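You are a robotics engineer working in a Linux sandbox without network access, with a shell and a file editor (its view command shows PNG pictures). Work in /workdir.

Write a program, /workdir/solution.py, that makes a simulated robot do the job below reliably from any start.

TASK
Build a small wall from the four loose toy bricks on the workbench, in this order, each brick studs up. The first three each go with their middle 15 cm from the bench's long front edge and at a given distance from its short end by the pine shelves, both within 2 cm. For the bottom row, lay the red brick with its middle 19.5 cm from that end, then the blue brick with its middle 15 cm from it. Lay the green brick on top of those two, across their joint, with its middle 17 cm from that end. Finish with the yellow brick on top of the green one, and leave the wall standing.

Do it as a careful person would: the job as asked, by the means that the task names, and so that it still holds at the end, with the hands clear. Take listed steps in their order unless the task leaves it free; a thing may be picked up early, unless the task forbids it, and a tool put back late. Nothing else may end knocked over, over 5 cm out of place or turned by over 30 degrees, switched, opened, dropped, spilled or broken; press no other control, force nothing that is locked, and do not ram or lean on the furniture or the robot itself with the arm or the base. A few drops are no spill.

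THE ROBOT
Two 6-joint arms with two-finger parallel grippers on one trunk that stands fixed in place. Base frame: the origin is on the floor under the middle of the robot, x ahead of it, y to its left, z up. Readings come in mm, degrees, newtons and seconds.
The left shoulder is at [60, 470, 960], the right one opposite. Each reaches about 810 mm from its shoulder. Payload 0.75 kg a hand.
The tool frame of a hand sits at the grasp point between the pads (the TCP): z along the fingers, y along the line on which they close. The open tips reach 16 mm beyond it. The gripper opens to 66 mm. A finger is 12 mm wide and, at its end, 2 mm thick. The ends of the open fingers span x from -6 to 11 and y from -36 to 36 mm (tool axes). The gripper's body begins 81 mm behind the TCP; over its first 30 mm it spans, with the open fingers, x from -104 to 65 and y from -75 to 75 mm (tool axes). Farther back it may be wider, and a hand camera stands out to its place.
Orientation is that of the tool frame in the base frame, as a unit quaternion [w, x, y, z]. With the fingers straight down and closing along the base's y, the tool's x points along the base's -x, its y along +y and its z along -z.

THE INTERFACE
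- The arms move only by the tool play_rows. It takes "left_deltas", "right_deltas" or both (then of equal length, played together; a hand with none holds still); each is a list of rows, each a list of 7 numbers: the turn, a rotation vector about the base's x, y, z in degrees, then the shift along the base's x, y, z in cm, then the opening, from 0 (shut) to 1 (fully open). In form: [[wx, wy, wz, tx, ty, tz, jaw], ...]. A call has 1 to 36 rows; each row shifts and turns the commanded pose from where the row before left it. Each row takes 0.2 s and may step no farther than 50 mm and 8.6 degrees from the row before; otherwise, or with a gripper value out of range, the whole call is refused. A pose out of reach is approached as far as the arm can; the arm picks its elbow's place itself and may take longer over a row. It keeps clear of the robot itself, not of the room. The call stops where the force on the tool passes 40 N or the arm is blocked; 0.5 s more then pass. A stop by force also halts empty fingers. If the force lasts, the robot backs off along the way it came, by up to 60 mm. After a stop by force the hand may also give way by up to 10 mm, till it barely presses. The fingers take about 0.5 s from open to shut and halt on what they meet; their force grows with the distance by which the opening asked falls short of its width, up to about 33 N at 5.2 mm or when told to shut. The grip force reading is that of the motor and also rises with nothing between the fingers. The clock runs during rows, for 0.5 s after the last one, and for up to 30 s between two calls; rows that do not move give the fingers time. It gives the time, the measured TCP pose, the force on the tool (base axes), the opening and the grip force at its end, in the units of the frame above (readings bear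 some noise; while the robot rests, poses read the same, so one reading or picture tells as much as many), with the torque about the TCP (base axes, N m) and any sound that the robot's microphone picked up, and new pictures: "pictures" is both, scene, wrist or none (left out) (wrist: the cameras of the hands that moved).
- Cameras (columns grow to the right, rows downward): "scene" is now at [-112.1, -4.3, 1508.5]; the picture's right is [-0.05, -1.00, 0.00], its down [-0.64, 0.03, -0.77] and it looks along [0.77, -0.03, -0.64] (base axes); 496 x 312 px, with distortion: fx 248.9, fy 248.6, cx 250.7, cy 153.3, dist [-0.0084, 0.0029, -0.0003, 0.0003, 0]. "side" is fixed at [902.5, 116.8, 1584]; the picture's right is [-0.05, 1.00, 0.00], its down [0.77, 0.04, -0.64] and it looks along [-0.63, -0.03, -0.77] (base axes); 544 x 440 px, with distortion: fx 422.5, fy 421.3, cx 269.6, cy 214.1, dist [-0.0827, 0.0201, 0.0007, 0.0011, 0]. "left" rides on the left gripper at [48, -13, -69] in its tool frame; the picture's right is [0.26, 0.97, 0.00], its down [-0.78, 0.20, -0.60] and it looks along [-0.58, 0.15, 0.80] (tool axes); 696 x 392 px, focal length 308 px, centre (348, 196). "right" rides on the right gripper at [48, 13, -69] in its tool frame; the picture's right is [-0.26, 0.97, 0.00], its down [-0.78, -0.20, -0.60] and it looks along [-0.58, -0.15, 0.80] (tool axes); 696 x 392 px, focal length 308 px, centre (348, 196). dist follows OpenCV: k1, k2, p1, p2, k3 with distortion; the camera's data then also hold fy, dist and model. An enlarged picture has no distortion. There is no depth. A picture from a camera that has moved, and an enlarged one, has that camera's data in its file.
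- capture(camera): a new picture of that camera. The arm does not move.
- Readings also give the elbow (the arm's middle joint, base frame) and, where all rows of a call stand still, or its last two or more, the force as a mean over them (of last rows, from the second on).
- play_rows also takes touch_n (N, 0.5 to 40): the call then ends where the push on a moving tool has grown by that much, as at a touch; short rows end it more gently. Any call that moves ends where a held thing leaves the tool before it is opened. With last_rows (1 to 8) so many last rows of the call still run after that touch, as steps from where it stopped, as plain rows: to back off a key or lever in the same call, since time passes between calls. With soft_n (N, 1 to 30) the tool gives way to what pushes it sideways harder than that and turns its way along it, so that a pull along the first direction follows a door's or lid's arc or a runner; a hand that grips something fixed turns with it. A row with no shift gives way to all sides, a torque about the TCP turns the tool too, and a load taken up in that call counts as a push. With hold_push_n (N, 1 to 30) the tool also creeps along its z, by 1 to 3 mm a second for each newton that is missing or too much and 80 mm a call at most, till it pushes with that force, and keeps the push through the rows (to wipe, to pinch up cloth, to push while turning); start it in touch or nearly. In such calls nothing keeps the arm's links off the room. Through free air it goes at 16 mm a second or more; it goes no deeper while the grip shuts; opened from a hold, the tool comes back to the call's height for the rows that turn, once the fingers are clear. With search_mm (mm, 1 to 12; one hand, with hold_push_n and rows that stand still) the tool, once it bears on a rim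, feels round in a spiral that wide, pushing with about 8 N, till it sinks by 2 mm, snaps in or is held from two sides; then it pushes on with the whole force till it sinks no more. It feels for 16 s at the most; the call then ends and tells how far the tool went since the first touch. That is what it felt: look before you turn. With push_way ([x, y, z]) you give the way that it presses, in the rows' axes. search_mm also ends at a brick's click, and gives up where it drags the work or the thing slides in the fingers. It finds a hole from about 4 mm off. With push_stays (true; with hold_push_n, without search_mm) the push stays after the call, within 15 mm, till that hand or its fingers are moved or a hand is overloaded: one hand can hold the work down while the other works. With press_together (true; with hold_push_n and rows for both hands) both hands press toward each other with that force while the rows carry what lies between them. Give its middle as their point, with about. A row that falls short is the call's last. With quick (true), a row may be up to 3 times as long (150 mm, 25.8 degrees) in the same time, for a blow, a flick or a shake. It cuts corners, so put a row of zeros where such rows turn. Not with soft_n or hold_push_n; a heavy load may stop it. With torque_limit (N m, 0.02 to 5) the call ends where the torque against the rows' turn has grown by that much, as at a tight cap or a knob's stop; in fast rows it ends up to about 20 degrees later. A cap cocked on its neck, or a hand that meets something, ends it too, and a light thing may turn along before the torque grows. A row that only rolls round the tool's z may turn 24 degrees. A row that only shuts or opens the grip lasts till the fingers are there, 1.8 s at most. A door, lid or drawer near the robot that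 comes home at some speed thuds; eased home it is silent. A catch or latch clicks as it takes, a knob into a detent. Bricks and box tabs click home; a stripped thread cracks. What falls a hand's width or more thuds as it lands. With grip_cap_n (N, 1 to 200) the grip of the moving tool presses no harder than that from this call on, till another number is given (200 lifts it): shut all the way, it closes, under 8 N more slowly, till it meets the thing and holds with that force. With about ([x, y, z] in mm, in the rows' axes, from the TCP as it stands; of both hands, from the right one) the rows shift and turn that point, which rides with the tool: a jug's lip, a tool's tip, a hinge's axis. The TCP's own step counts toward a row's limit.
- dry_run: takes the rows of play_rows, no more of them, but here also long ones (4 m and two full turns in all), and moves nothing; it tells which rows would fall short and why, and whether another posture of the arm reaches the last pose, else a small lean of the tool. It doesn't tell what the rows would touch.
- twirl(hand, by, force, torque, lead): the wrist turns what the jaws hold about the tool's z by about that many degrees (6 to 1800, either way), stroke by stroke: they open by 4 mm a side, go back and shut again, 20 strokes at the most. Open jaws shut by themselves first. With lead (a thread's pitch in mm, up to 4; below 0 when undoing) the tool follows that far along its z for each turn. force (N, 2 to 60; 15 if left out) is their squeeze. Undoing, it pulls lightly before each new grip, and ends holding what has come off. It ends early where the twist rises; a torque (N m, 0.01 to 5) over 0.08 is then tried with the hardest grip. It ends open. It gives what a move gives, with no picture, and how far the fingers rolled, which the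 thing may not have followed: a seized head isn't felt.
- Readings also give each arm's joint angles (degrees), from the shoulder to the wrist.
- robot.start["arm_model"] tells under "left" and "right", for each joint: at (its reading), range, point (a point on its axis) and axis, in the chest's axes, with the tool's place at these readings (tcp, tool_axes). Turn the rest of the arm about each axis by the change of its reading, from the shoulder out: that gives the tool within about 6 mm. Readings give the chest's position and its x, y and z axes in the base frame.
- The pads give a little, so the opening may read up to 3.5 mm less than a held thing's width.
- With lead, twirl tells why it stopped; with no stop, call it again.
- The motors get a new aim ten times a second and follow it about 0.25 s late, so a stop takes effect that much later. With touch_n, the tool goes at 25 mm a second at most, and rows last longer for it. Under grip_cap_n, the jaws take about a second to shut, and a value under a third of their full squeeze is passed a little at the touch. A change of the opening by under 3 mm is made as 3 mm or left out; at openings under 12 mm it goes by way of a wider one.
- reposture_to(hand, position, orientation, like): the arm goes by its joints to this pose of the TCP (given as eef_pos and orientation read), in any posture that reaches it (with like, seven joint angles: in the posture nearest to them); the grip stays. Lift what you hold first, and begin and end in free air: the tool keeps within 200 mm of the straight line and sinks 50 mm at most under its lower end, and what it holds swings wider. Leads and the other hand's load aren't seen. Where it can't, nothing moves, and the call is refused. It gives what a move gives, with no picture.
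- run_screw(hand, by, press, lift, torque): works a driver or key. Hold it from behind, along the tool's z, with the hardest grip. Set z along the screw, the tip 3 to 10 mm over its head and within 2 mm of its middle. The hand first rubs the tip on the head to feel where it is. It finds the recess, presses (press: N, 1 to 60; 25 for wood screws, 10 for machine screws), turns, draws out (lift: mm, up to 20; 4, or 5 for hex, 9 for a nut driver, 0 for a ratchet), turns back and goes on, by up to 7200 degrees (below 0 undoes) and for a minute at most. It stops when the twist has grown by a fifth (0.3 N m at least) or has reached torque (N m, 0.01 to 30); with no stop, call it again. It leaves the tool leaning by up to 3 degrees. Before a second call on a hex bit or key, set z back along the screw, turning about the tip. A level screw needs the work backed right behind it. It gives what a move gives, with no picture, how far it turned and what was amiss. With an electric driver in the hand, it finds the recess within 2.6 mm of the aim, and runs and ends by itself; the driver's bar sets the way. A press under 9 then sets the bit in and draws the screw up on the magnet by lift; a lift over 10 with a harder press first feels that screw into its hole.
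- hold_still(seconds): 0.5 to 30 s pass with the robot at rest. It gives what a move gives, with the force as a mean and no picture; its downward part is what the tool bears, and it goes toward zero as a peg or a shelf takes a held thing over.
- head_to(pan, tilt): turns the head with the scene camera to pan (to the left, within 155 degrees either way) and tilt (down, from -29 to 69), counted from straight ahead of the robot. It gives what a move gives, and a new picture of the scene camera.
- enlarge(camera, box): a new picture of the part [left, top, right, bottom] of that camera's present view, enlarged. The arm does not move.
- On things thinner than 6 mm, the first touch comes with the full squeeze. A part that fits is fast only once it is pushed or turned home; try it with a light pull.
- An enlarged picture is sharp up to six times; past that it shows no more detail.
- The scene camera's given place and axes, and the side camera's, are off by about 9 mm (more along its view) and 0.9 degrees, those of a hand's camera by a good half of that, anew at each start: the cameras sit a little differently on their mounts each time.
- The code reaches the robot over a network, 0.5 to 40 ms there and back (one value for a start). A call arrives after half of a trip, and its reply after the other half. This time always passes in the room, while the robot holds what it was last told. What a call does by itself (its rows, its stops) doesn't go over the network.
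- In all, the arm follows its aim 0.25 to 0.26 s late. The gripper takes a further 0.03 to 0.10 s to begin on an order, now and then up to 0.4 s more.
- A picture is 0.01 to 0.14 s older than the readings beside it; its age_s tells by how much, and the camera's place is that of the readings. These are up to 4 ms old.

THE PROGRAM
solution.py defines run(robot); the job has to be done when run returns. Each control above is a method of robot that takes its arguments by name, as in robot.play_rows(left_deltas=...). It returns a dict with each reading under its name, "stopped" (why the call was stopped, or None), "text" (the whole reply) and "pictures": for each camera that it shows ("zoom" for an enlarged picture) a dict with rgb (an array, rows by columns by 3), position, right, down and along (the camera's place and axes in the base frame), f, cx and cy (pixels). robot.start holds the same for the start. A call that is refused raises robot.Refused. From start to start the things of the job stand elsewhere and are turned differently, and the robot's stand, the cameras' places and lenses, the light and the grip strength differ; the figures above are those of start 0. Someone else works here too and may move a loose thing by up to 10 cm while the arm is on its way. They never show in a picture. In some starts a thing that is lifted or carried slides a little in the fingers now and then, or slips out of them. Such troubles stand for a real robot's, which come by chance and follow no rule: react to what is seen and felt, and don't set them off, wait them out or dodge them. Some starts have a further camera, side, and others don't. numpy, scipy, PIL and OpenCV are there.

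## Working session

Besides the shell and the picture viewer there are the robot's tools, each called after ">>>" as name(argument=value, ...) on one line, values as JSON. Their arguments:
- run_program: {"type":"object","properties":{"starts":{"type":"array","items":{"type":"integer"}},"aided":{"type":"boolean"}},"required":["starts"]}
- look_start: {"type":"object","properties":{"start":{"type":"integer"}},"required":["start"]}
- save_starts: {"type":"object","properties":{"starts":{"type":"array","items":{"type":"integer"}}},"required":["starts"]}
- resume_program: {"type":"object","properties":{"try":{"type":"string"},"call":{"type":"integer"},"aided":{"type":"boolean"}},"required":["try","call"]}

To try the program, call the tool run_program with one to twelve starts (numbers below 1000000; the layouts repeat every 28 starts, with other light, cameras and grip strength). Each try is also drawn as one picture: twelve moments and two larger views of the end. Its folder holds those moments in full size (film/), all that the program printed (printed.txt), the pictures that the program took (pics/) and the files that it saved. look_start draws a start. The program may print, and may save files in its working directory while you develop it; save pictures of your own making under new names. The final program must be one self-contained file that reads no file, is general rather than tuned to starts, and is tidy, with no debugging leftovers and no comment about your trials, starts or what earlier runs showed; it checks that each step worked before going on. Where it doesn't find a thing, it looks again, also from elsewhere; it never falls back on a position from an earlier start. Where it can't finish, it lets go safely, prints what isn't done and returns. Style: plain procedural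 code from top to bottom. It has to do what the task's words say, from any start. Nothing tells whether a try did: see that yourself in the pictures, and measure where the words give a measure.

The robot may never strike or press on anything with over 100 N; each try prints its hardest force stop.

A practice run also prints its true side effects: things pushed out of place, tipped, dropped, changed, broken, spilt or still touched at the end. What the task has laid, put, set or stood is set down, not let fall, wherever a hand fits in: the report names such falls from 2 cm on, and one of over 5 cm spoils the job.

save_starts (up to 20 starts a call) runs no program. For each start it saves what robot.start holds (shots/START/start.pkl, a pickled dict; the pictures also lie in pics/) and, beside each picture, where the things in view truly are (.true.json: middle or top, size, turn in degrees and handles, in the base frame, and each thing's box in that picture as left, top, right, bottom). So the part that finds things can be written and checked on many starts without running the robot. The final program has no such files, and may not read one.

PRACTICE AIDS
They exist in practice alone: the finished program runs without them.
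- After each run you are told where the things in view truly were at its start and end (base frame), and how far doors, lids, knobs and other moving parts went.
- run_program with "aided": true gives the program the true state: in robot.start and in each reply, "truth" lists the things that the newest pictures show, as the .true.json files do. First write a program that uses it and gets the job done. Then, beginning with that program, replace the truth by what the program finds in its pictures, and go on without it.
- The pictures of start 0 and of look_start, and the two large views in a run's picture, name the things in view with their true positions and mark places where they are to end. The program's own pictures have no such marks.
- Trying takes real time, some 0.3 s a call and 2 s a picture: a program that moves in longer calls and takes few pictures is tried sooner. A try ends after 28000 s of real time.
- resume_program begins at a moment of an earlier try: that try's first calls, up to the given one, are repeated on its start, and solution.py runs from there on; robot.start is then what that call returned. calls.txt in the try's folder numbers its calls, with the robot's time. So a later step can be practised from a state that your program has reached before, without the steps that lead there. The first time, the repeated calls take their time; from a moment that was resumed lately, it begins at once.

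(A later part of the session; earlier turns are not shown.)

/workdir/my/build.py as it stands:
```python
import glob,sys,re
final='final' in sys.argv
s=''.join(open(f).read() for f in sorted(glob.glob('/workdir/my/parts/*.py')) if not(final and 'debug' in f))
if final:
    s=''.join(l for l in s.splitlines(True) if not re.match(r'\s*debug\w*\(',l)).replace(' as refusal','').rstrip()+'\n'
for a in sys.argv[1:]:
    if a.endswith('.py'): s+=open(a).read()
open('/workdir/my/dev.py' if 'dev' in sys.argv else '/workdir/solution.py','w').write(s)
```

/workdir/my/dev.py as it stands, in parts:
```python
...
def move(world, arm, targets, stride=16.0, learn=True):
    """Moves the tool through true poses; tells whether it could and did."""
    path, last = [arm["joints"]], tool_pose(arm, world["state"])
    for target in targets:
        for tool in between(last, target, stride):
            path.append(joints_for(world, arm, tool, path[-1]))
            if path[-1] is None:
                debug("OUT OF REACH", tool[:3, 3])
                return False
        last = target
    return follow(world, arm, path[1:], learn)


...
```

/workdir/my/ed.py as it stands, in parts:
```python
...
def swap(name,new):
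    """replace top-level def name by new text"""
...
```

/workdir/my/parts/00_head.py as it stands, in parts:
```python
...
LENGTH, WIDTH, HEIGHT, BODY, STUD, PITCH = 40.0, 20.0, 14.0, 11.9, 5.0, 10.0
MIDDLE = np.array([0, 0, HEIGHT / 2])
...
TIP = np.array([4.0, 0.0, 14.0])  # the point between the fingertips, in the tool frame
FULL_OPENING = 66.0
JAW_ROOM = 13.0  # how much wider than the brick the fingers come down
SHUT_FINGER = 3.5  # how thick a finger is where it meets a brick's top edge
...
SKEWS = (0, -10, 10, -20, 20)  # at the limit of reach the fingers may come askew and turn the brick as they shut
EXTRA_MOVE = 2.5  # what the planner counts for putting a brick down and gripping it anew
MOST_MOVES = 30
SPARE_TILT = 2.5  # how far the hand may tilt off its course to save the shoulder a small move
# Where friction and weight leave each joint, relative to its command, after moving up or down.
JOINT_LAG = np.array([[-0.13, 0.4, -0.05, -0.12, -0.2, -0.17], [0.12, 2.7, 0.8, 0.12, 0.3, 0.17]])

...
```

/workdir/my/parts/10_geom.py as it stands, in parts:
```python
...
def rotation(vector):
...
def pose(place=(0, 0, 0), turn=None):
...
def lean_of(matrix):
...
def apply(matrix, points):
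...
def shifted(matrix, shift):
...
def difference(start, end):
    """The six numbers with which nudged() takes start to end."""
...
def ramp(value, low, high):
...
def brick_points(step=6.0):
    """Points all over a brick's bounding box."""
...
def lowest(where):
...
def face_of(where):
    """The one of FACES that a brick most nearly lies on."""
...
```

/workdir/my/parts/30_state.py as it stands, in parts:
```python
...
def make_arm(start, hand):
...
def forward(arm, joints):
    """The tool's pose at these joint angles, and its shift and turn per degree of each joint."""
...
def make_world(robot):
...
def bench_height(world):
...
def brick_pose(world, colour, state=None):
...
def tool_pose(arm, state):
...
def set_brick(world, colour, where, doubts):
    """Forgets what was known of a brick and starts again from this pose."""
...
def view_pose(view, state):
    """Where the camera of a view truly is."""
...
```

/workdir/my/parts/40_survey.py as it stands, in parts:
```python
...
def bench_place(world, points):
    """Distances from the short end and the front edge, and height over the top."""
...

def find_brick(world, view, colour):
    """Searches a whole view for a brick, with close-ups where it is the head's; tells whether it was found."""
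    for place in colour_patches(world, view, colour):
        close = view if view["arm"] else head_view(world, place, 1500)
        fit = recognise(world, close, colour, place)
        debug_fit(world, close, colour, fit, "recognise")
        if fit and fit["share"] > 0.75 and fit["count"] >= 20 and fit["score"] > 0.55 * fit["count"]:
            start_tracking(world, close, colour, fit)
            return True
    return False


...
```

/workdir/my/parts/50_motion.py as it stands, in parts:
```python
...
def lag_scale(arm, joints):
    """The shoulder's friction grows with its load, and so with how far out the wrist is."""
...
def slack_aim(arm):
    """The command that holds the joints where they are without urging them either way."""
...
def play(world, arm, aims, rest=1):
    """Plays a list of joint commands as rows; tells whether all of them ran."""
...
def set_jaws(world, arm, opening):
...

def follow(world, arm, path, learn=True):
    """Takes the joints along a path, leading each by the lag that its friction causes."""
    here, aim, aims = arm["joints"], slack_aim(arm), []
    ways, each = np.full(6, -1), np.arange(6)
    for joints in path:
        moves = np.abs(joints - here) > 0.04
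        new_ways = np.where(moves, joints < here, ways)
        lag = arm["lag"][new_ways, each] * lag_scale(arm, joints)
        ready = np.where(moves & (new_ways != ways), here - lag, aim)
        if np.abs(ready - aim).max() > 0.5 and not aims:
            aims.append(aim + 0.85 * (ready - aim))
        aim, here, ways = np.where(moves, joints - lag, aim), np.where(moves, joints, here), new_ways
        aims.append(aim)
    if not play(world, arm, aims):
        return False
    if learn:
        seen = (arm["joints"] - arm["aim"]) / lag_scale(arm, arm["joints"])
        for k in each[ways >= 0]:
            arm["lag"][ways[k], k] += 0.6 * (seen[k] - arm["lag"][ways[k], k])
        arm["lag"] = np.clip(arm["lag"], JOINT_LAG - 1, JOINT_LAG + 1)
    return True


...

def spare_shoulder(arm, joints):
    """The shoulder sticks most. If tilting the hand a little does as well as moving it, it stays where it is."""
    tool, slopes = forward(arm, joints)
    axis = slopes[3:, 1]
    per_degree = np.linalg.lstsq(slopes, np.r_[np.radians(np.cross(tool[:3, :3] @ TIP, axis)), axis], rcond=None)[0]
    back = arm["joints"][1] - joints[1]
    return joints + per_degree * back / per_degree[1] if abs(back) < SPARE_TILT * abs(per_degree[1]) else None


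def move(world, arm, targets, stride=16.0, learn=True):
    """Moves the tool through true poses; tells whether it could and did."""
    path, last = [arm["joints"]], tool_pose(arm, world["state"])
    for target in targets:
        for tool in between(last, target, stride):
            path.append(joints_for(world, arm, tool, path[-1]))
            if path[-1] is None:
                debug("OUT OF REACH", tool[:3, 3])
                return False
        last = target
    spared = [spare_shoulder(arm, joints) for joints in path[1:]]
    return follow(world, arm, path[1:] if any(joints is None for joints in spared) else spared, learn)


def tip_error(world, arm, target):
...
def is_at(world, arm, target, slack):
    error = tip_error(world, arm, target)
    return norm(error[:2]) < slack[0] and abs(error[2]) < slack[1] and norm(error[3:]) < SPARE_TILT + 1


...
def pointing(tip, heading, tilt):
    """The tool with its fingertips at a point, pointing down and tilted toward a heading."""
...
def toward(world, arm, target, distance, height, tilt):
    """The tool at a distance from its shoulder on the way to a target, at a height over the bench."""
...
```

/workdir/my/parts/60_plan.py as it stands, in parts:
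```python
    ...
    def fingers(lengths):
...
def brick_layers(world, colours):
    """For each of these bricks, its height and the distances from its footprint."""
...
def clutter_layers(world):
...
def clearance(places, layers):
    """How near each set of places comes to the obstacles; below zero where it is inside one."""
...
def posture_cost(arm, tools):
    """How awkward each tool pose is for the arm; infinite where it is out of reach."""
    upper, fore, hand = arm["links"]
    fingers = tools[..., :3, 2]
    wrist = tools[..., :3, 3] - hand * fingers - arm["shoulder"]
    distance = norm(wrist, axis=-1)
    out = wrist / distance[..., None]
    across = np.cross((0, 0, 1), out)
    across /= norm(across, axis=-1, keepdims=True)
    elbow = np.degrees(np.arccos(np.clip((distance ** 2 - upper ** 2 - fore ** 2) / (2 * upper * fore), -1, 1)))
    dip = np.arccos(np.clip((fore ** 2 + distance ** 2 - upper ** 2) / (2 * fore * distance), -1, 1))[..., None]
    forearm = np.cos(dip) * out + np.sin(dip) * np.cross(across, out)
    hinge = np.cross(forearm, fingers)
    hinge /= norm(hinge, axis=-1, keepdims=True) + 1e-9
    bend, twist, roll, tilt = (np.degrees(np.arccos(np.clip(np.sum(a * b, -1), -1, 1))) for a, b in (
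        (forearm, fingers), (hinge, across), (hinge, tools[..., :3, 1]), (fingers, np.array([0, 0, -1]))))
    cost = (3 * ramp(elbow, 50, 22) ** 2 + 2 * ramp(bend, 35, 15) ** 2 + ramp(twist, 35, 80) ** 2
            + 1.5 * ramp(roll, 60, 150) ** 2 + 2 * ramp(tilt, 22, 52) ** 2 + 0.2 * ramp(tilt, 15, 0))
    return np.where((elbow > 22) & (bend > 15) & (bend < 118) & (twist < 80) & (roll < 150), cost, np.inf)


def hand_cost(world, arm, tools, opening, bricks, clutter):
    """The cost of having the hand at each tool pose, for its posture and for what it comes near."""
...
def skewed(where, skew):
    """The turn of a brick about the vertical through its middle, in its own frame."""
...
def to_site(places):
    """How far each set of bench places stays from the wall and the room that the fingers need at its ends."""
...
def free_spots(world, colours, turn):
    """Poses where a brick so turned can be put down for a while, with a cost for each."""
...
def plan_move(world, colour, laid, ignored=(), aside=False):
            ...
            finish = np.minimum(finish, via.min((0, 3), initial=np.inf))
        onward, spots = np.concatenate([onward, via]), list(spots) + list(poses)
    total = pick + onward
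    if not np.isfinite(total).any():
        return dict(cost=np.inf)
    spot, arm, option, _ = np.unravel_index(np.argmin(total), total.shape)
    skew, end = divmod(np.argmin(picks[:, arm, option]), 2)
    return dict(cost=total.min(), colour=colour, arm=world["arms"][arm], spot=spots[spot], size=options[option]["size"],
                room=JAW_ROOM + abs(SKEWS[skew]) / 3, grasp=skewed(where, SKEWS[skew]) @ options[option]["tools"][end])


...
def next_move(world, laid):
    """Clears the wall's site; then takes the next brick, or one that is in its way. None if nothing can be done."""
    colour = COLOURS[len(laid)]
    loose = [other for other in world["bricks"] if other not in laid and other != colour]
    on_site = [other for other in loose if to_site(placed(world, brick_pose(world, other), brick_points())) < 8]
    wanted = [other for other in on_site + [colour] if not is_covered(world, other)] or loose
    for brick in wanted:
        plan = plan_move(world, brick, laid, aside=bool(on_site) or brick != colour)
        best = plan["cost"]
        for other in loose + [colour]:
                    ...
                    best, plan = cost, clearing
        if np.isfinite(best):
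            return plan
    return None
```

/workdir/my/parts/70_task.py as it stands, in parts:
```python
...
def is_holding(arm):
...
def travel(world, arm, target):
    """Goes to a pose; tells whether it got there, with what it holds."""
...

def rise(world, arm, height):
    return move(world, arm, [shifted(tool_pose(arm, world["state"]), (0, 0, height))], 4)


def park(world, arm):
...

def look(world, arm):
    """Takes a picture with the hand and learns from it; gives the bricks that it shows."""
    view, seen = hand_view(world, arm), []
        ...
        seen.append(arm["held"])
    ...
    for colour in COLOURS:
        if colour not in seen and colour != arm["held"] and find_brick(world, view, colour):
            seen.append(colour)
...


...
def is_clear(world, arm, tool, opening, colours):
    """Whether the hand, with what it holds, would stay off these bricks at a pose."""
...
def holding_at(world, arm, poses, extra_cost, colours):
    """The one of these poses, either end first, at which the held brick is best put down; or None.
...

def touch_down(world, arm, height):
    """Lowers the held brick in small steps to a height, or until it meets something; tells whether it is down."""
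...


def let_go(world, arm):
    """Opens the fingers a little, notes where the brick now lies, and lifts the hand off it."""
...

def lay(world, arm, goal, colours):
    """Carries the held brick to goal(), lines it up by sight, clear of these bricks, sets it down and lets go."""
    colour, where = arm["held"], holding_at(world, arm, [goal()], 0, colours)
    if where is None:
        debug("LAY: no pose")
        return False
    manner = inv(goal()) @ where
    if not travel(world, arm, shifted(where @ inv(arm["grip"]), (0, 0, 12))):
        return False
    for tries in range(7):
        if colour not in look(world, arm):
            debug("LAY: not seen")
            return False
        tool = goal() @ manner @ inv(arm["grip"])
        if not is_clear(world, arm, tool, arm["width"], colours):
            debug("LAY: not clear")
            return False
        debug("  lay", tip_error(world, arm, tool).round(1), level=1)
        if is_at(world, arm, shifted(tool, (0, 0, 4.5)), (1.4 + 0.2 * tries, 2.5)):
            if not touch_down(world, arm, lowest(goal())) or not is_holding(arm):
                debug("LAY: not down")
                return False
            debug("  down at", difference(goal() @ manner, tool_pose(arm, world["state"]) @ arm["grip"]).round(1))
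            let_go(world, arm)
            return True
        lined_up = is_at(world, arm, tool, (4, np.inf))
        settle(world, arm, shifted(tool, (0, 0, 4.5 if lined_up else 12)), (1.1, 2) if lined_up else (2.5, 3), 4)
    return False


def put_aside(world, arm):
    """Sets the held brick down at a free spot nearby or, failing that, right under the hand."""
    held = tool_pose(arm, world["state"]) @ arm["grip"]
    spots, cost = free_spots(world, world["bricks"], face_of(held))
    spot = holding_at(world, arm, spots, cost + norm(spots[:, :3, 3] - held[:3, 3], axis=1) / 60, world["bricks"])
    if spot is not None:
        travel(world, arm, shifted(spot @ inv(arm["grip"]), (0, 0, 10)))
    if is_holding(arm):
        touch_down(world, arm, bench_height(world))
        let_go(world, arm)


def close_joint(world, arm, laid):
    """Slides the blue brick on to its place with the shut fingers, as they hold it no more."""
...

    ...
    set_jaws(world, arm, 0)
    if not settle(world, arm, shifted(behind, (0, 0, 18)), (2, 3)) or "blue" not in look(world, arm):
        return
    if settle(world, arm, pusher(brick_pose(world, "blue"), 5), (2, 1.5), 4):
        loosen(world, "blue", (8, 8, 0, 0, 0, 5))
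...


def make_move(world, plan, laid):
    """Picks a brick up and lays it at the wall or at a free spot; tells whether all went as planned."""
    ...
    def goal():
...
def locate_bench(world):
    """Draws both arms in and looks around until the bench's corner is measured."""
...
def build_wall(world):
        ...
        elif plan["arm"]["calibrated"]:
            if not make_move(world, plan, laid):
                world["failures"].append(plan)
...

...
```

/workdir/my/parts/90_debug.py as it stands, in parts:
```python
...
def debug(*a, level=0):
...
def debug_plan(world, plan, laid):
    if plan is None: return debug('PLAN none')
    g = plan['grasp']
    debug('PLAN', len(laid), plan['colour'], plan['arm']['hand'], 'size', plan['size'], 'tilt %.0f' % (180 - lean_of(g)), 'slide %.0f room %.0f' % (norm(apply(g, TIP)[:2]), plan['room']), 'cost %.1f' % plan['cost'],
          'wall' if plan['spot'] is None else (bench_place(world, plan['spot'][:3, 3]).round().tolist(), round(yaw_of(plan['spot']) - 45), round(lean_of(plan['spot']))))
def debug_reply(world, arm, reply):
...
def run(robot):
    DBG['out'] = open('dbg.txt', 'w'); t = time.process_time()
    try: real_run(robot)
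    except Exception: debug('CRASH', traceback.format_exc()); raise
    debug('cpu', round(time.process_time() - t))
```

```bash
cd /workdir && python3 my/build.py dev; cat > /tmp/a.py <<'E'
exec(open('my/rp.py').read())
np.set_printoptions(precision=2)
L=[l for l in pickle.load(open('runs/012_start1/L.pkl','rb')) if l[0]>=0]
arm=make_arm(pickle.load(open('shots/1/start.pkl','rb')),'left')
lag=np.array([a-aim for t,w,b,aim,a,f in L]); A=np.array([l[3] for l in L]); B=np.array([l[2] for l in L])
y=lag[:,4]
def c(n,x): print(n,round(np.corrcoef(x,y)[0,1],2),round(np.std(x),2))
for q in (1,.5):
    c('round %g'%q,[np.linalg.solve(forward(arm,a)[1],np.r_[np.round(forward(arm,a)[0][:3,3]/q)*q-forward(arm,a)[0][:3,3],0,0,0])[4] for a in A])
dA=np.diff(A,axis=0,prepend=A[:1])
for j in (1,2,4): c('dA%d'%(j+1),dA[:,j]); c('aim-before%d'%(j+1),(A-B)[:,j])
c('prev',np.roll(y,1)); print(y.reshape(9,10).mean(1),y.std())
print([ (forward(arm,l[4])[0][:3,3]-forward(arm,l[3])[0][:3,3]).round(1).tolist() for l in L[:6]])
E
python3 /tmp/a.py
```

```text
round 1 0.06 0.09
round 0.5 -0.03 0.05
dA2 -0.33 1.07
aim-before2 -0.14 0.82
dA3 -0.04 0.82
aim-before3 -0.0 0.77
dA5 -0.03 0.22
aim-before5 nan 0.0
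prev -0.04 0.23
[0.32 0.3  0.1  0.26 0.24 0.3  0.22 0.34 0.18] 0.2272868316483667
[[-1.2, 0.8, -19.5], [-1.8, 0.8, -19.3], [-1.6, 0.8, -8.3], [-0.2, 0.1, -16.4], [-1.3, 0.7, -20.2], [-2.3, 0.4, -35.1]]
numpy/lib/_function_base_impl.py:3065: RuntimeWarning: invalid value encountered in divide
  c /= stddev[:, None]
numpy/lib/_function_base_impl.py:3066: RuntimeWarning: invalid value encountered in divide
  c /= stddev[None, :]
```

```bash
cd /workdir && cat > /tmp/e.py <<'E'
import sys; sys.path.insert(0,'/workdir/my'); from ed import *
swap('spare_shoulder','')
sub('''    spared = [spare_shoulder(arm, joints) for joints in path[1:]]
    return follow(world, arm, path[1:] if any(joints is None for joints in spared) else spared, learn)''','''    return follow(world, arm, path[1:], learn)''')
sub('norm(error[3:]) < SPARE_TILT + 1','norm(error[3:]) < 3')
sub('SPARE_TILT = 2.5  # how far the hand may tilt off its course to save the shoulder a small move\n','SLOPE = 0.4  # the hand comes down moving outward by this share, so that no joint stops and sticks\n')
swap('follow','''
def follow(world, arm, path, learn=True):
    """Takes the joints along a path, leading each by the lag that its friction causes."""
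    here, turned_at, aim, aims = arm["joints"], arm["joints"], slack_aim(arm), []
    ways, each = np.full(6, -1), np.arange(6)
    for joints in path:
        moves = np.abs(joints - here) > 0.04
        new_ways = np.where(moves, joints < here, ways)
        lag = arm["lag"][new_ways, each] * lag_scale(arm, joints)
        ready = np.where(new_ways != ways, here - lag, aim)
        if np.abs(ready - (aim if aims else arm["aim"])).max() > 0.8:
            aims.append(aim + 0.85 * (ready - aim))
        turned_at = np.where(new_ways != ways, here, turned_at)
        aim, here, ways = np.where(moves, joints - lag, aim), np.where(moves, joints, here), new_ways
        aims.append(aim)
    if not play(world, arm, aims):
        return False
    seen = (arm["joints"] - arm["aim"]) / lag_scale(arm, arm["joints"])
    for k in each[learn & (np.abs(here - turned_at) > 0.6)]:
        arm["lag"][ways[k], k] += 0.35 * np.clip(seen[k] - arm["lag"][ways[k], k], -0.6, 0.6)
    return True
''')
swap('settle','''
def above(arm, target, height):
    """The pose at this height on the slope down which the hand comes to a target."""
    outward = (apply(target, (0, 0, -arm["links"][2])) - arm["shoulder"])[:2]
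    return shifted(target, height * np.r_[-SLOPE * outward / norm(outward), 1])


def settle(world, arm, target, slack):
    """Comes down on a pose, again if need be, until within (sideways, vertical) slack."""
    for _ in range(4):
        if is_at(world, arm, target, slack):
            break
        if not move(world, arm, [above(arm, target, max(-tip_error(world, arm, target)[2] - 4, 7)), target], 4):
            return False
        debug("   settle", tip_error(world, arm, target).round(1), arm["force"], level=1)
    return True
''')
E
python3 /tmp/e.py; cat > /tmp/x.py <<'E'
def real_run(robot):
    global SLOPE
    world=make_world(robot); locate_bench(world); arm=world['arms'][0]; tg=np.array([800,250,860.])
    for d,t in ((690,38),(520,15)):
      T=toward(world,arm,tg,d,60,t); move(world,arm,[T]); rng=np.random.default_rng(0)
      for SLOPE in (.4,0,.8):
        E=[]
        for k in range(14):
            T2=shifted(T,rng.normal(0,2,3)); move(world,arm,[above(arm,T2,7),T2],4); E.append(tip_error(world,arm,T2)[:3])
        print(d,SLOPE,np.mean(E,0),np.std(E,0),np.abs(E).max(0))
E
python3 my/build.py /tmp/x.py
```

```text
(no output)
```

>>> run_program(starts=[1])

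```text
start 1: the program ran to its end; ended at 201 s after 92 calls; force stops 0; side effects: none; picture: runs/013_start1/film.png
truly, at the start (base frame, mm): building block middle [485.0, 187.0, 867.0], turned 16.0 degrees; bare front strip of the workbench top [1131.0, 679.0, 860.0], turned -135.0 degrees; building block middle [386.0, 44.0, 867.0], turned 118.0 degrees; building block middle [531.0, 141.0, 867.0], turned -82.0 degrees; building block middle [481.0, 98.0, 867.0], turned 174.0 degrees; wood screw middle [583.0, -166.0, 898.0], slid to 0.0 (shut 0.0, open 15.0); batten with a screw middle [583.0, -166.0, 877.0], turned -135.0 degrees; orange-banded battery pack middle [624.0, -58.0, 885.0], turned -135.0 degrees; cordless driver chuck middle [659.0, -211.0, 885.0], turned to 0.0 degrees (shut 0.0, open 360.0); cordless driver trigger middle [675.0, -135.0, 885.0], slid to -0.0 (shut 0.0, open 8.0); cordless driver middle [674.0, -129.0, 885.0], turned -135.0 degrees
truly, at the end (base frame, mm): building block middle [485.0, 187.0, 867.0], turned 16.0 degrees; bare front strip of the workbench top [1131.0, 679.0, 860.0], turned -135.0 degrees; building block middle [386.0, 44.0, 867.0], turned 118.0 degrees; building block middle [531.0, 141.0, 867.0], turned -82.0 degrees; building block middle [481.0, 98.0, 867.0], turned 174.0 degrees; rechargeable battery middle [867.0, 175.0, 884.0], turned -135.0 degrees; rechargeable battery middle [888.0, 197.0, 884.0], turned -135.0 degrees; rechargeable battery middle [908.0, 216.0, 884.0], turned -135.0 degrees; wood screw middle [583.0, -166.0, 898.0], slid to 0.0 (shut 0.0, open 15.0); rechargeable battery middle [928.0, 236.0, 884.0], turned -135.0 degrees; orange-banded battery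 pack middle [624.0, -58.0, 885.0], turned -135.0 degrees; batten with a screw middle [583.0, -166.0, 877.0], turned -135.0 degrees; bench drawer marked drivers middle [689.0, 18.0, 704.0], slid to 0.0 (shut 0.0, open 464.0); battery charger drain key middle [811.0, 16.0, 887.0], slid to -0.0 (shut 0.0, open 3.0); battery charger middle [856.0, 21.0, 886.0], turned -135.0 degrees; cordless driver chuck middle [659.0, -211.0, 885.0], turned to 0.0 degrees (shut 0.0, open 360.0)
truly, parts that move: wood screw slides from 0 (shut) to 15 (open) mm: 0 at the start, 0 to 0 on the way, 0 at the end; cordless driver chuck turns from 0 (shut) to 360 (open) degrees: 0 at the start, 0 to 0 on the way, 0 at the end; cordless driver trigger slides from 0 (shut) to 8 (open) mm: -0 at the start, -0 to -0 on the way, -0 at the end; battery charger drain key slides from 0 (shut) to 3 (open) mm: -0 at the start, -0 to -0 on the way, -0 at the end; bench drawer marked drivers slides from 0 (shut) to 464 (open) mm: 0 at the start, 0 to 0 on the way, 0 at the end
690 0.4 [-0.3 -0.2 -0. ] [0.9 0.4 0.6] [2.1 0.8 1.1]
690 0 [ 0.4 -0.4  5.5] [0.6 0.4 4.3] [ 1.6  1.2 11.5]
690 0.8 [ 0.1 -1.1  0.3] [0.6 0.6 0.5] [1.3 2.  1. ]
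520 0.4 [-1.5 -1.2 -1.2] [1.  0.6 1.3] [3.5 2.7 3.4]
520 0 [-0.5 -1.4 -0.3] [0.6 1.  1. ] [1.5 3.4 2.5]
520 0.8 [ 0.1 -1.   0.1] [0.6 0.5 0.4] [1.2 1.9 0.9]
```

```bash
cd /workdir && cat > /tmp/e.py <<'E'
import sys; sys.path.insert(0,'/workdir/my'); from ed import *
sub('SLOPE = 0.4','SLOPE = 0.7'); sub('[0.12, 2.7, 0.8','[0.12, 2.9, 0.8')
swap('above','''
def above(arm, target, height, sideways=0.3):
    """The pose at this height on the slope down to a target; it slants but little toward either finger."""
    outward = (apply(target, (0, 0, -arm["links"][2])) - arm["shoulder"])[:2]
    slant, closing = -SLOPE * outward / norm(outward), target[:2, 1]
    slant += closing * (np.clip(slant @ closing, -sideways, sideways) - slant @ closing)
    return shifted(target, height * np.r_[slant, 1])
''')
swap('rise','''
def rise(world, arm, height):
    return move(world, arm, [above(arm, tool_pose(arm, world["state"]), height, 0)], 4)
''')
sub('cost = (3 * ramp(elbow, 50, 22) ** 2 + 2','cost = (3 * ramp(elbow, 50, 22) ** 2 + 4 * ramp(elbow, 22, 14) + 2')
sub('(elbow > 22)','(elbow > 14)')
swap('pick','''
def approach(world, arm, plan):
    """Comes down on a brick in steps, looking after each; tells whether the hand is where the plan has it."""
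    colour = plan["colour"]
    planned = brick_pose(world, colour) @ plan["grasp"]
    others = [other for other in world["bricks"] if other != colour]
    arm["opening"] = FULL_OPENING
    if not travel(world, arm, above(arm, planned, 45)):
        return False
    seen = look(world, arm, colour)
    arm["opening"] = plan["opening"]
    for height, slack in ((20, (2, 3)), (0, (1.5, 1.0))):
        for tries_left in range(3, -1, -1):
            grasp = brick_pose(world, colour) @ plan["grasp"]
            if colour not in seen or norm(difference(planned, grasp)) > 20:
                debug("PICK: seen", colour in seen, difference(planned, grasp))
                return False
            if not is_clear(world, arm, grasp, arm["opening"], others):
                debug("PICK: not clear")
                return False
            debug("  pick", height, tip_error(world, arm, above(arm, grasp, height)).round(1), level=1)
            if is_at(world, arm, above(arm, grasp, height), np.add(slack, 0.6 if tries_left else 2)):
                break
            if not tries_left or not settle(world, arm, above(arm, grasp, height), slack):
                return False
            seen = look(world, arm, colour)
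    return True


def pick(world, arm, plan):
    """Grips a brick and lifts it a little; tells whether it is felt and seen between the fingers."""
    colour = plan["colour"]
    if not approach(world, arm, plan):
        return False
    set_jaws(world, arm, 0)
    debug("  gripped", arm["width"])
    if abs(arm["width"] - plan["size"]) > 5:
        set_jaws(world, arm, plan["opening"])
        return False
    arm["held"], arm["grip"] = colour, inv(tool_pose(arm, world["state"])) @ brick_pose(world, colour)
    del world["bricks"][colour]
    return rise(world, arm, 10) and colour in look(world, arm)


def fetch(world, arm, plan):
    """Presses lightly on a brick with the shut fingers and draws it nearer; tells whether it came along."""
    colour = plan["colour"]
    if not approach(world, arm, plan):
        return False
    before = brick_pose(world, colour)
    pressing = shifted(before @ plan["grasp"], (0, 0, -9))
    move(world, arm, [pressing], 2, learn=False)
    debug("  press", tip_error(world, arm, pressing), arm["force"])
    move(world, arm, [shifted(pressing, plan["pull"])], 2.5, learn=False)
    debug("  pulled", tip_error(world, arm, shifted(pressing, plan["pull"])), arm["force"])
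    set_brick(world, colour, shifted(before, plan["pull"]), (12, 12, 0.1, 0.1, 0.1, 15))
    rise(world, arm, 20)
    return colour in look(world, arm, colour) and norm(difference(before, brick_pose(world, colour))[:3]) > 10
''')
swap('touch_down','''
def touch_down(world, arm, tool):
    """Lowers the held brick in small steps until the tool is at a pose or held up; tells whether it is down."""
    gap = -tip_error(world, arm, tool)[2]
    for height in np.arange(gap - 2, -5, -2):
        went = move(world, arm, [above(arm, tool, height, 0)], 1.1, learn=False)
        gap = -tip_error(world, arm, tool)[2]
        debug("   down", round(height, 1), "gap", round(gap, 1), arm["force"], level=1)
        if not went or gap < 0 or gap - height > (1.5 if gap < 2 else 6):
            break
    return gap < 3.5
''')
swap('lay','''
def lay(world, arm, goal, colours):
    """Carries the held brick to goal(), lines it up by sight, clear of these bricks, sets it down and lets go."""
    colour, where = arm["held"], holding_at(world, arm, [goal()], 0, colours)
    if where is None or not travel(world, arm, above(arm, where @ inv(arm["grip"]), 12)):
        debug("LAY: no pose", where is None)
        return False
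    manner, grip = inv(goal()) @ where, arm["grip"]
    for tries in range(7):
        if colour not in look(world, arm):
            debug("LAY: not seen")
            return False
        if norm(difference(grip, arm["grip"])) > 6:
            return tries < 6 and lay(world, arm, goal, colours)
        tool = goal() @ manner @ inv(arm["grip"])
        if not is_clear(world, arm, tool, arm["width"], colours):
            debug("LAY: not clear")
            return False
        debug("  lay", tip_error(world, arm, above(arm, tool, 4, 0)).round(1), level=1)
        if is_at(world, arm, above(arm, tool, 4, 0), (1.4 + 0.3 * tries, 2)):
            if not touch_down(world, arm, tool) or not is_holding(arm):
                debug("LAY: not down")
                return False
            debug("  down at", difference(goal() @ manner, tool_pose(arm, world["state"]) @ arm["grip"]).round(1))
            let_go(world, arm)
            return True
        settle(world, arm, above(arm, tool, 4, 0), (1.2 + 0.3 * tries, 1.5))
    return False
''')
sub("return tries < 6 and lay(","return lay(")
swap('put_aside','''
def put_aside(world, arm):
    """Sets the held brick down at a free spot nearby or, failing that, right under the hand."""
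    held = tool_pose(arm, world["state"]) @ arm["grip"]
    spots, cost = free_spots(world, world["bricks"], face_of(held))
    spot = holding_at(world, arm, spots, cost + norm(spots[:, :3, 3] - held[:3, 3], axis=1) / 60, world["bricks"])
    if spot is not None:
        travel(world, arm, above(arm, spot @ inv(arm["grip"]), 10))
    if is_holding(arm):
        tool = tool_pose(arm, world["state"])
        touch_down(world, arm, above(arm, tool, bench_height(world) - lowest(tool @ arm["grip"]) - 1, 0))
        let_go(world, arm)
''')
sub('''shifted(behind, (0, 0, 18)), (2, 3)) or "blue" not in look(world, arm)''','''above(arm, behind, 18), (2, 3)) or "blue" not in look(world, arm, "blue")''')
sub('''5), (2, 1.5), 4):''','''5), (1.5, 1.5)):''')
sub('''def look(world, arm):
    """Takes a picture with the hand and learns from it; gives the bricks that it shows."""''','''def look(world, arm, wanted=None):
    """Takes a picture with the hand and learns from it; gives the bricks that it shows.

    A brick that doesn't show as expected is sought in the rest of the picture, the wanted one in all of it."""''')
sub('''colour != arm["held"] and find_brick(world, view, colour):''','''colour != arm["held"] and find_brick(world, view, colour, colour != wanted):''')
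sub('''def find_brick(world, view, colour):''','''def find_brick(world, view, colour, elsewhere=False):''')
sub('''        close = view if view["arm"]''','''        if elsewhere and colour in world["bricks"] and passes_by(world, view, place, brick_pose(world, colour)):
            continue
        close = view if view["arm"]''')
sub('''def find_brick(''','''def passes_by(world, view, place, where):
    """Whether the line of sight to a place runs through or just past a brick."""
    eye = view_pose(view, world["state"])[:3, 3]
    return norm(np.cross(apply(where, MIDDLE) - eye, place - eye)) < LENGTH / 2 * norm(place - eye)


def find_brick(''')
sub('''room=JAW_ROOM + abs(SKEWS[skew]) / 3, grasp=skewed(where, SKEWS[skew]) @ options[option]["tools"][end])
''','''opening=options[option]["size"] + JAW_ROOM + abs(SKEWS[skew]) / 3,
                grasp=skewed(where, SKEWS[skew]) @ options[option]["tools"][end])


def plan_fetch(world, colour):
    """For a brick that can't be gripped where it lies: where to press on it, and which way to draw it."""
    where = brick_pose(world, colour)
    bricks, clutter = brick_layers(world, [other for other in world["bricks"] if other != colour]), clutter_layers(world)
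    middle, points = apply(where, MIDDLE), apply(where, brick_points(10))
    spots = middle + (points[points[:, 2] > points[:, 2].max() - 3] - middle) * (0.65, 0.65, 1)
    ways = np.array([rotation((0, 0, angle))[:, 0] for angle in range(0, 360, 20)])
    track = bench_place(world, points + PULL * ways[:, None, None] * np.array([0.2, 0.4, 0.7, 1])[:, None, None])
    way_cost = (4 * ramp(clearance(track, bricks + clutter), 12, -4) ** 2 + 2 * ramp(to_site(track), 15, 0)
                + 5 * ramp(track[..., :2].min((-1, -2)), 20, 0)).sum(1)
    off_line = np.abs(np.cross(ways[:, None], spots - middle)[..., 2]) / 5 + (ways @ (middle - spots).T).clip(0) / 2
    plans = []
    for arm in world["arms"]:
        out = (middle - arm["shoulder"])[:2]
        headings = np.degrees(np.arctan2(out[1], out[0])) + np.arange(-45, 46, 15)
        tools = np.array([[pointing(spot + (0, 0, 3), heading, tilt) @ pose(TIP - TIP_CORNER)
                           for heading in headings for tilt in (20, 35, 45, 52, 57, 61)] for spot in spots])
        ends = np.array([shifted(tools, PULL * way) for way in ways])
        costs = (hand_cost(world, arm, tools, 2, bricks, clutter) + hand_cost(world, arm, ends, 2, bricks, clutter) / 2
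                 + (off_line + (way_cost + 4 + 4 * ways[:, :2] @ out / norm(out))[:, None])[..., None])
        way, spot, manner = np.unravel_index(np.argmin(costs), costs.shape)
        plans.append(dict(cost=costs.min(), colour=colour, arm=arm, opening=0, pull=PULL * ways[way],
                          grasp=inv(where) @ tools[spot, manner]))
    return min(plans, key=lambda plan: plan["cost"])
''')
sub("FULL_OPENING = 66.0\n","TIP_CORNER = np.array([9.0, 0.0, 14.0])  # their lowest corner when the hand is tilted\nFULL_OPENING = 66.0\n")
sub("MOST_MOVES = 30\n","PULL = 55.0  # how far a brick that can't be gripped is drawn at a time\nMOST_MOVES = 30\n")
sub('''        if np.isfinite(best):
            return plan
''','''        if best > 6 * EXTRA_MOVE + 10 * sum("pull" in failed for failed in world["failures"]):
            drawing = plan_fetch(world, brick)
            plan = drawing if np.isfinite(drawing["cost"]) else plan
        if np.isfinite(plan["cost"]):
            return plan
''')
sub('''if not make_move(world, plan, laid):''','''if not (fetch(world, plan["arm"], plan) if "pull" in plan else make_move(world, plan, laid)):''')
sub("""    g = plan['grasp']
""","""    g = plan['grasp']
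    if 'pull' in plan: return debug('PLAN fetch', plan['colour'], plan['arm']['hand'], 'tilt %.0f' % (180 - lean_of(g)), apply(g, TIP_CORNER), plan['pull'], round(plan['cost']))
""")
sub("plan['room']","plan['opening'] - plan['size']")
sub("""t = time.process_time()
""","""t = time.process_time()
    if 'arm_model' not in robot.start:
        s0 = pickle.load(open('/workdir/shots/0/start.pkl', 'rb')); now = robot.start
        class W:
            start = s0
            def __getattr__(self, k): return getattr(R, k)
        R, robot = robot, W()
""")
E
python3 /tmp/e.py; python3 my/build.py; awk '$2>44 && $2<47' runs/010_start20/calls.txt | head -2
```

```text
27 45.7 s play_rows
28 45.7 s enlarge
```

```bash
cd /workdir && wc -l my/parts/*.py && cat my/parts/00_head.py my/parts/10_geom.py
```

```text
   51 my/parts/00_head.py
  134 my/parts/10_geom.py
  209 my/parts/20_vision.py
  179 my/parts/30_state.py
  237 my/parts/40_survey.py
  164 my/parts/50_motion.py
  266 my/parts/60_plan.py
  372 my/parts/70_task.py
   46 my/parts/90_debug.py
 1658 total
"""Builds a small wall from four toy bricks on the workbench.

The head camera finds the bench's corner, the bricks and the clutter. One Kalman filter holds
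their places together with the errors of the head and of the arms' joints, and every picture
refines it. The main loop looks at what lies where, plans one move of one brick (to the wall,
out of the way, or to a spot where it can be gripped better), makes it, and looks again.
"""
import itertools

import cv2
import numpy as np
from numpy.linalg import inv, norm, solve
from scipy.spatial.transform import Rotation

# The task: order, distances from the bench's short end and front edge, and row of each brick.
COLOURS = ("red", "blue", "green", "yellow")
FROM_END = dict(red=195.0, blue=150.0, green=170.0, yellow=170.0)
FROM_FRONT = 150.0
ROW = dict(red=0, blue=0, green=1, yellow=2)

# A brick's frame lies in the middle of its underside, x along it and z toward the studs.
LENGTH, WIDTH, HEIGHT, BODY, STUD, PITCH = 40.0, 20.0, 14.0, 11.9, 5.0, 10.0
MIDDLE = np.array([0, 0, HEIGHT / 2])
# Turns that put a brick on each of its faces, studs up first, and turns of a brick that leans on something.
FACES = ((0, 0, 0), (90, 0, 0), (-90, 0, 0), (180, 0, 0), (0, 90, 0), (0, -90, 0))
LEANS = ((30, 0, 0), (-30, 0, 0), (60, 0, 0), (-60, 0, 0), (0, 25, 0), (0, -25, 0))

USUAL_BENCH_HEIGHT = 850.0  # a first guess only; the height is measured
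ROUNDING = 6.0  # the top's front edge is rounded: it turns dark this far beyond where the flat ends
CLUTTER_HEIGHT = 55.0
SHELF_SETBACK = 350  # past the short end, the hand stays nearer to the front than this, clear of the shelves
MAP_SIZE, MAP_RIM = (760, 600), 150  # the plan of the bench top, and how far it extends past the edges
TIP = np.array([4.0, 0.0, 14.0])  # the point between the fingertips, in the tool frame
TIP_CORNER = np.array([9.0, 0.0, 14.0])  # their lowest corner when the hand is tilted
FULL_OPENING = 66.0
JAW_ROOM = 13.0  # how much wider than the brick the fingers come down
SHUT_FINGER = 3.5  # how thick a finger is where it meets a brick's top edge
FINGER_ROOM = 8.0  # how much wider the joint is left while a finger is in it
SKEWS = (0, -10, 10, -20, 20)  # at the limit of reach the fingers may come askew and turn the brick as they shut
EXTRA_MOVE = 2.5  # what the planner counts for putting a brick down and gripping it anew
PULL = 55.0  # how far a brick that can't be gripped is drawn at a time
MOST_MOVES = 30
SLOPE = 0.7  # the hand comes down moving outward by this share, so that no joint stops and sticks
# Where friction and weight leave each joint, relative to its command, after moving up or down.
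JOINT_LAG = np.array([[-0.13, 0.4, -0.05, -0.12, -0.2, -0.17], [0.12, 2.9, 0.8, 0.12, 0.3, 0.17]])

# The filter's state: joint and tool errors of each arm, the head camera's error,
# the bench's corner (x, y, z, yaw), and each brick's offset from where it was last put or found.
SIZES = dict(left=12, right=12, head=6, bench=4, red=6, blue=6, green=6, yellow=6)
SLOT = dict(zip(SIZES, np.split(np.arange(sum(SIZES.values())), np.cumsum(list(SIZES.values())))))


# ---------------------------------------------------------------- geometry
# Poses are 4 x 4 matrices, lengths are in mm and angles in degrees.

def rotation(vector):
    return cv2.Rodrigues(np.radians(np.asarray(vector, float)))[0]


def rotation_vector(matrix):
    return Rotation.from_matrix(matrix[:3, :3]).as_rotvec(degrees=True)


def pose(place=(0, 0, 0), turn=None):
    result = np.eye(4)
    result[:3, 3] = place
    if turn is not None:
        result[:3, :3] = turn
    return result


def flat_pose(x, y, z, yaw):
    return pose((x, y, z), rotation((0, 0, yaw)))


def yaw_of(matrix):
    return np.degrees(np.arctan2(matrix[1, 0], matrix[0, 0]))


def lean_of(matrix):
    return np.degrees(np.arccos(np.clip(matrix[2, 2], -1, 1)))


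def wrap(angle, period=360):
    return (angle + period / 2) % period - period / 2


def apply(matrix, points):
    return np.asarray(points, float) @ matrix[:3, :3].T + matrix[:3, 3]


def shifted(matrix, shift):
    return pose(shift) @ matrix


def nudged(matrix, change):
    """The pose after a shift and a turn (six numbers) in its own axes."""
    return matrix @ pose(change[:3], rotation(change[3:]))


def difference(start, end):
    """The six numbers with which nudged() takes start to end."""
    step = inv(start) @ end
    return np.r_[step[:3, 3], rotation_vector(step)]


def ramp(value, low, high):
    return np.clip((value - low) / (high - low), 0, 1)


def box(low, high):
    return np.array(list(itertools.product(*zip(low, high))), float)


def solid(pieces):
    """Faces and edges of a body made of convex pieces whose 8 corners are ordered as in box()."""
    faces = [(0, 1, 3, 2), (4, 5, 7, 6), (0, 1, 5, 4), (2, 3, 7, 6), (0, 2, 6, 4), (1, 3, 7, 5)]
    corners = np.array(pieces, float)
    quads = corners[:, faces]
    normals = np.cross(quads[:, :, 2] - quads[:, :, 0], quads[:, :, 3] - quads[:, :, 1])
    normals /= norm(normals, axis=2, keepdims=True)
    normals *= np.sign(np.sum(normals * (quads.mean(2) - corners.mean(1, keepdims=True)), 2, keepdims=True))
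    ends, sides = [], []
    for a, b in itertools.combinations(range(6), 2):
        shared = sorted(set(faces[a]) & set(faces[b]))
        if shared:
            ends.extend(corners[:, shared])
            sides.extend(normals[:, [a, b]])
    return dict(corners=corners, normals=normals, offsets=np.sum(normals * quads.mean(2), 2),
                ends=np.array(ends), sides=np.array(sides))


def brick_solid():
    studs = [box((x - STUD / 2, y - STUD / 2, BODY), (x + STUD / 2, y + STUD / 2, HEIGHT))
             for x in PITCH * np.array([-1.5, -0.5, 0.5, 1.5]) for y in PITCH * np.array([-0.5, 0.5])]
    return solid([box((-LENGTH / 2, -WIDTH / 2, 0), (LENGTH / 2, WIDTH / 2, BODY))] + studs)


def is_hidden(points, eye, body):
    """Which points the body hides from the eye, all in the body's frame."""
    height = np.einsum("pfk,nk->npf", body["normals"], points) - body["offsets"] + 0.05
    slope = np.einsum("pfk,nk->npf", body["normals"], eye - points)
    crossing = -height / np.where(np.abs(slope) < 1e-9, 1e-9, slope)
    enters = np.where(slope < 0, crossing, 0).max(2).clip(0)
    leaves = np.where(slope < 0, 1, crossing).min(2).clip(max=1)
    return (enters < leaves).any(1)


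def finger_pieces(opening, length, margin=0.0):
    """The last stretch of each wedge-shaped finger, in the tool frame."""
    return [[(x + dx * back, side * (opening / 2 + y + dy * back), TIP[2] - back)
             for x, dx in ((-1 - margin, -0.354), (9 + margin, 0.197))
             for y, dy in ((0, 0.095), (1.6 + margin, 0.445))
             for back in (length, -margin)] for side in (1, -1)]


def brick_points(step=6.0):
    """Points all over a brick's bounding box."""
    spans = ((-LENGTH / 2, LENGTH / 2), (-WIDTH / 2, WIDTH / 2), (0, HEIGHT))
    return np.array(list(itertools.product(*(np.linspace(a, b, int((b - a) / step) + 1) for a, b in spans))))


def lowest(where):
    return apply(where, brick_points(HEIGHT))[:, 2].min()


def resting(turn):
    """The pose of a brick so turned, with its middle over the origin and its lowest corner at height zero."""
    turned = pose(turn=rotation(turn)) @ pose(-MIDDLE)
    return shifted(turned, (0, 0, -lowest(turned)))


def face_of(where):
    """The one of FACES that a brick most nearly lies on."""
    return max(FACES, key=lambda face: where[2, :3] @ rotation(face)[2])


def laid_flat(where, height):
    """The nearest pose in which a brick lies on a face at this height."""
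    rest = resting(face_of(where))
    return flat_pose(*apply(where, MIDDLE)[:2], height, yaw_of(where @ inv(rest))) @ rest


BRICK = brick_solid()
```

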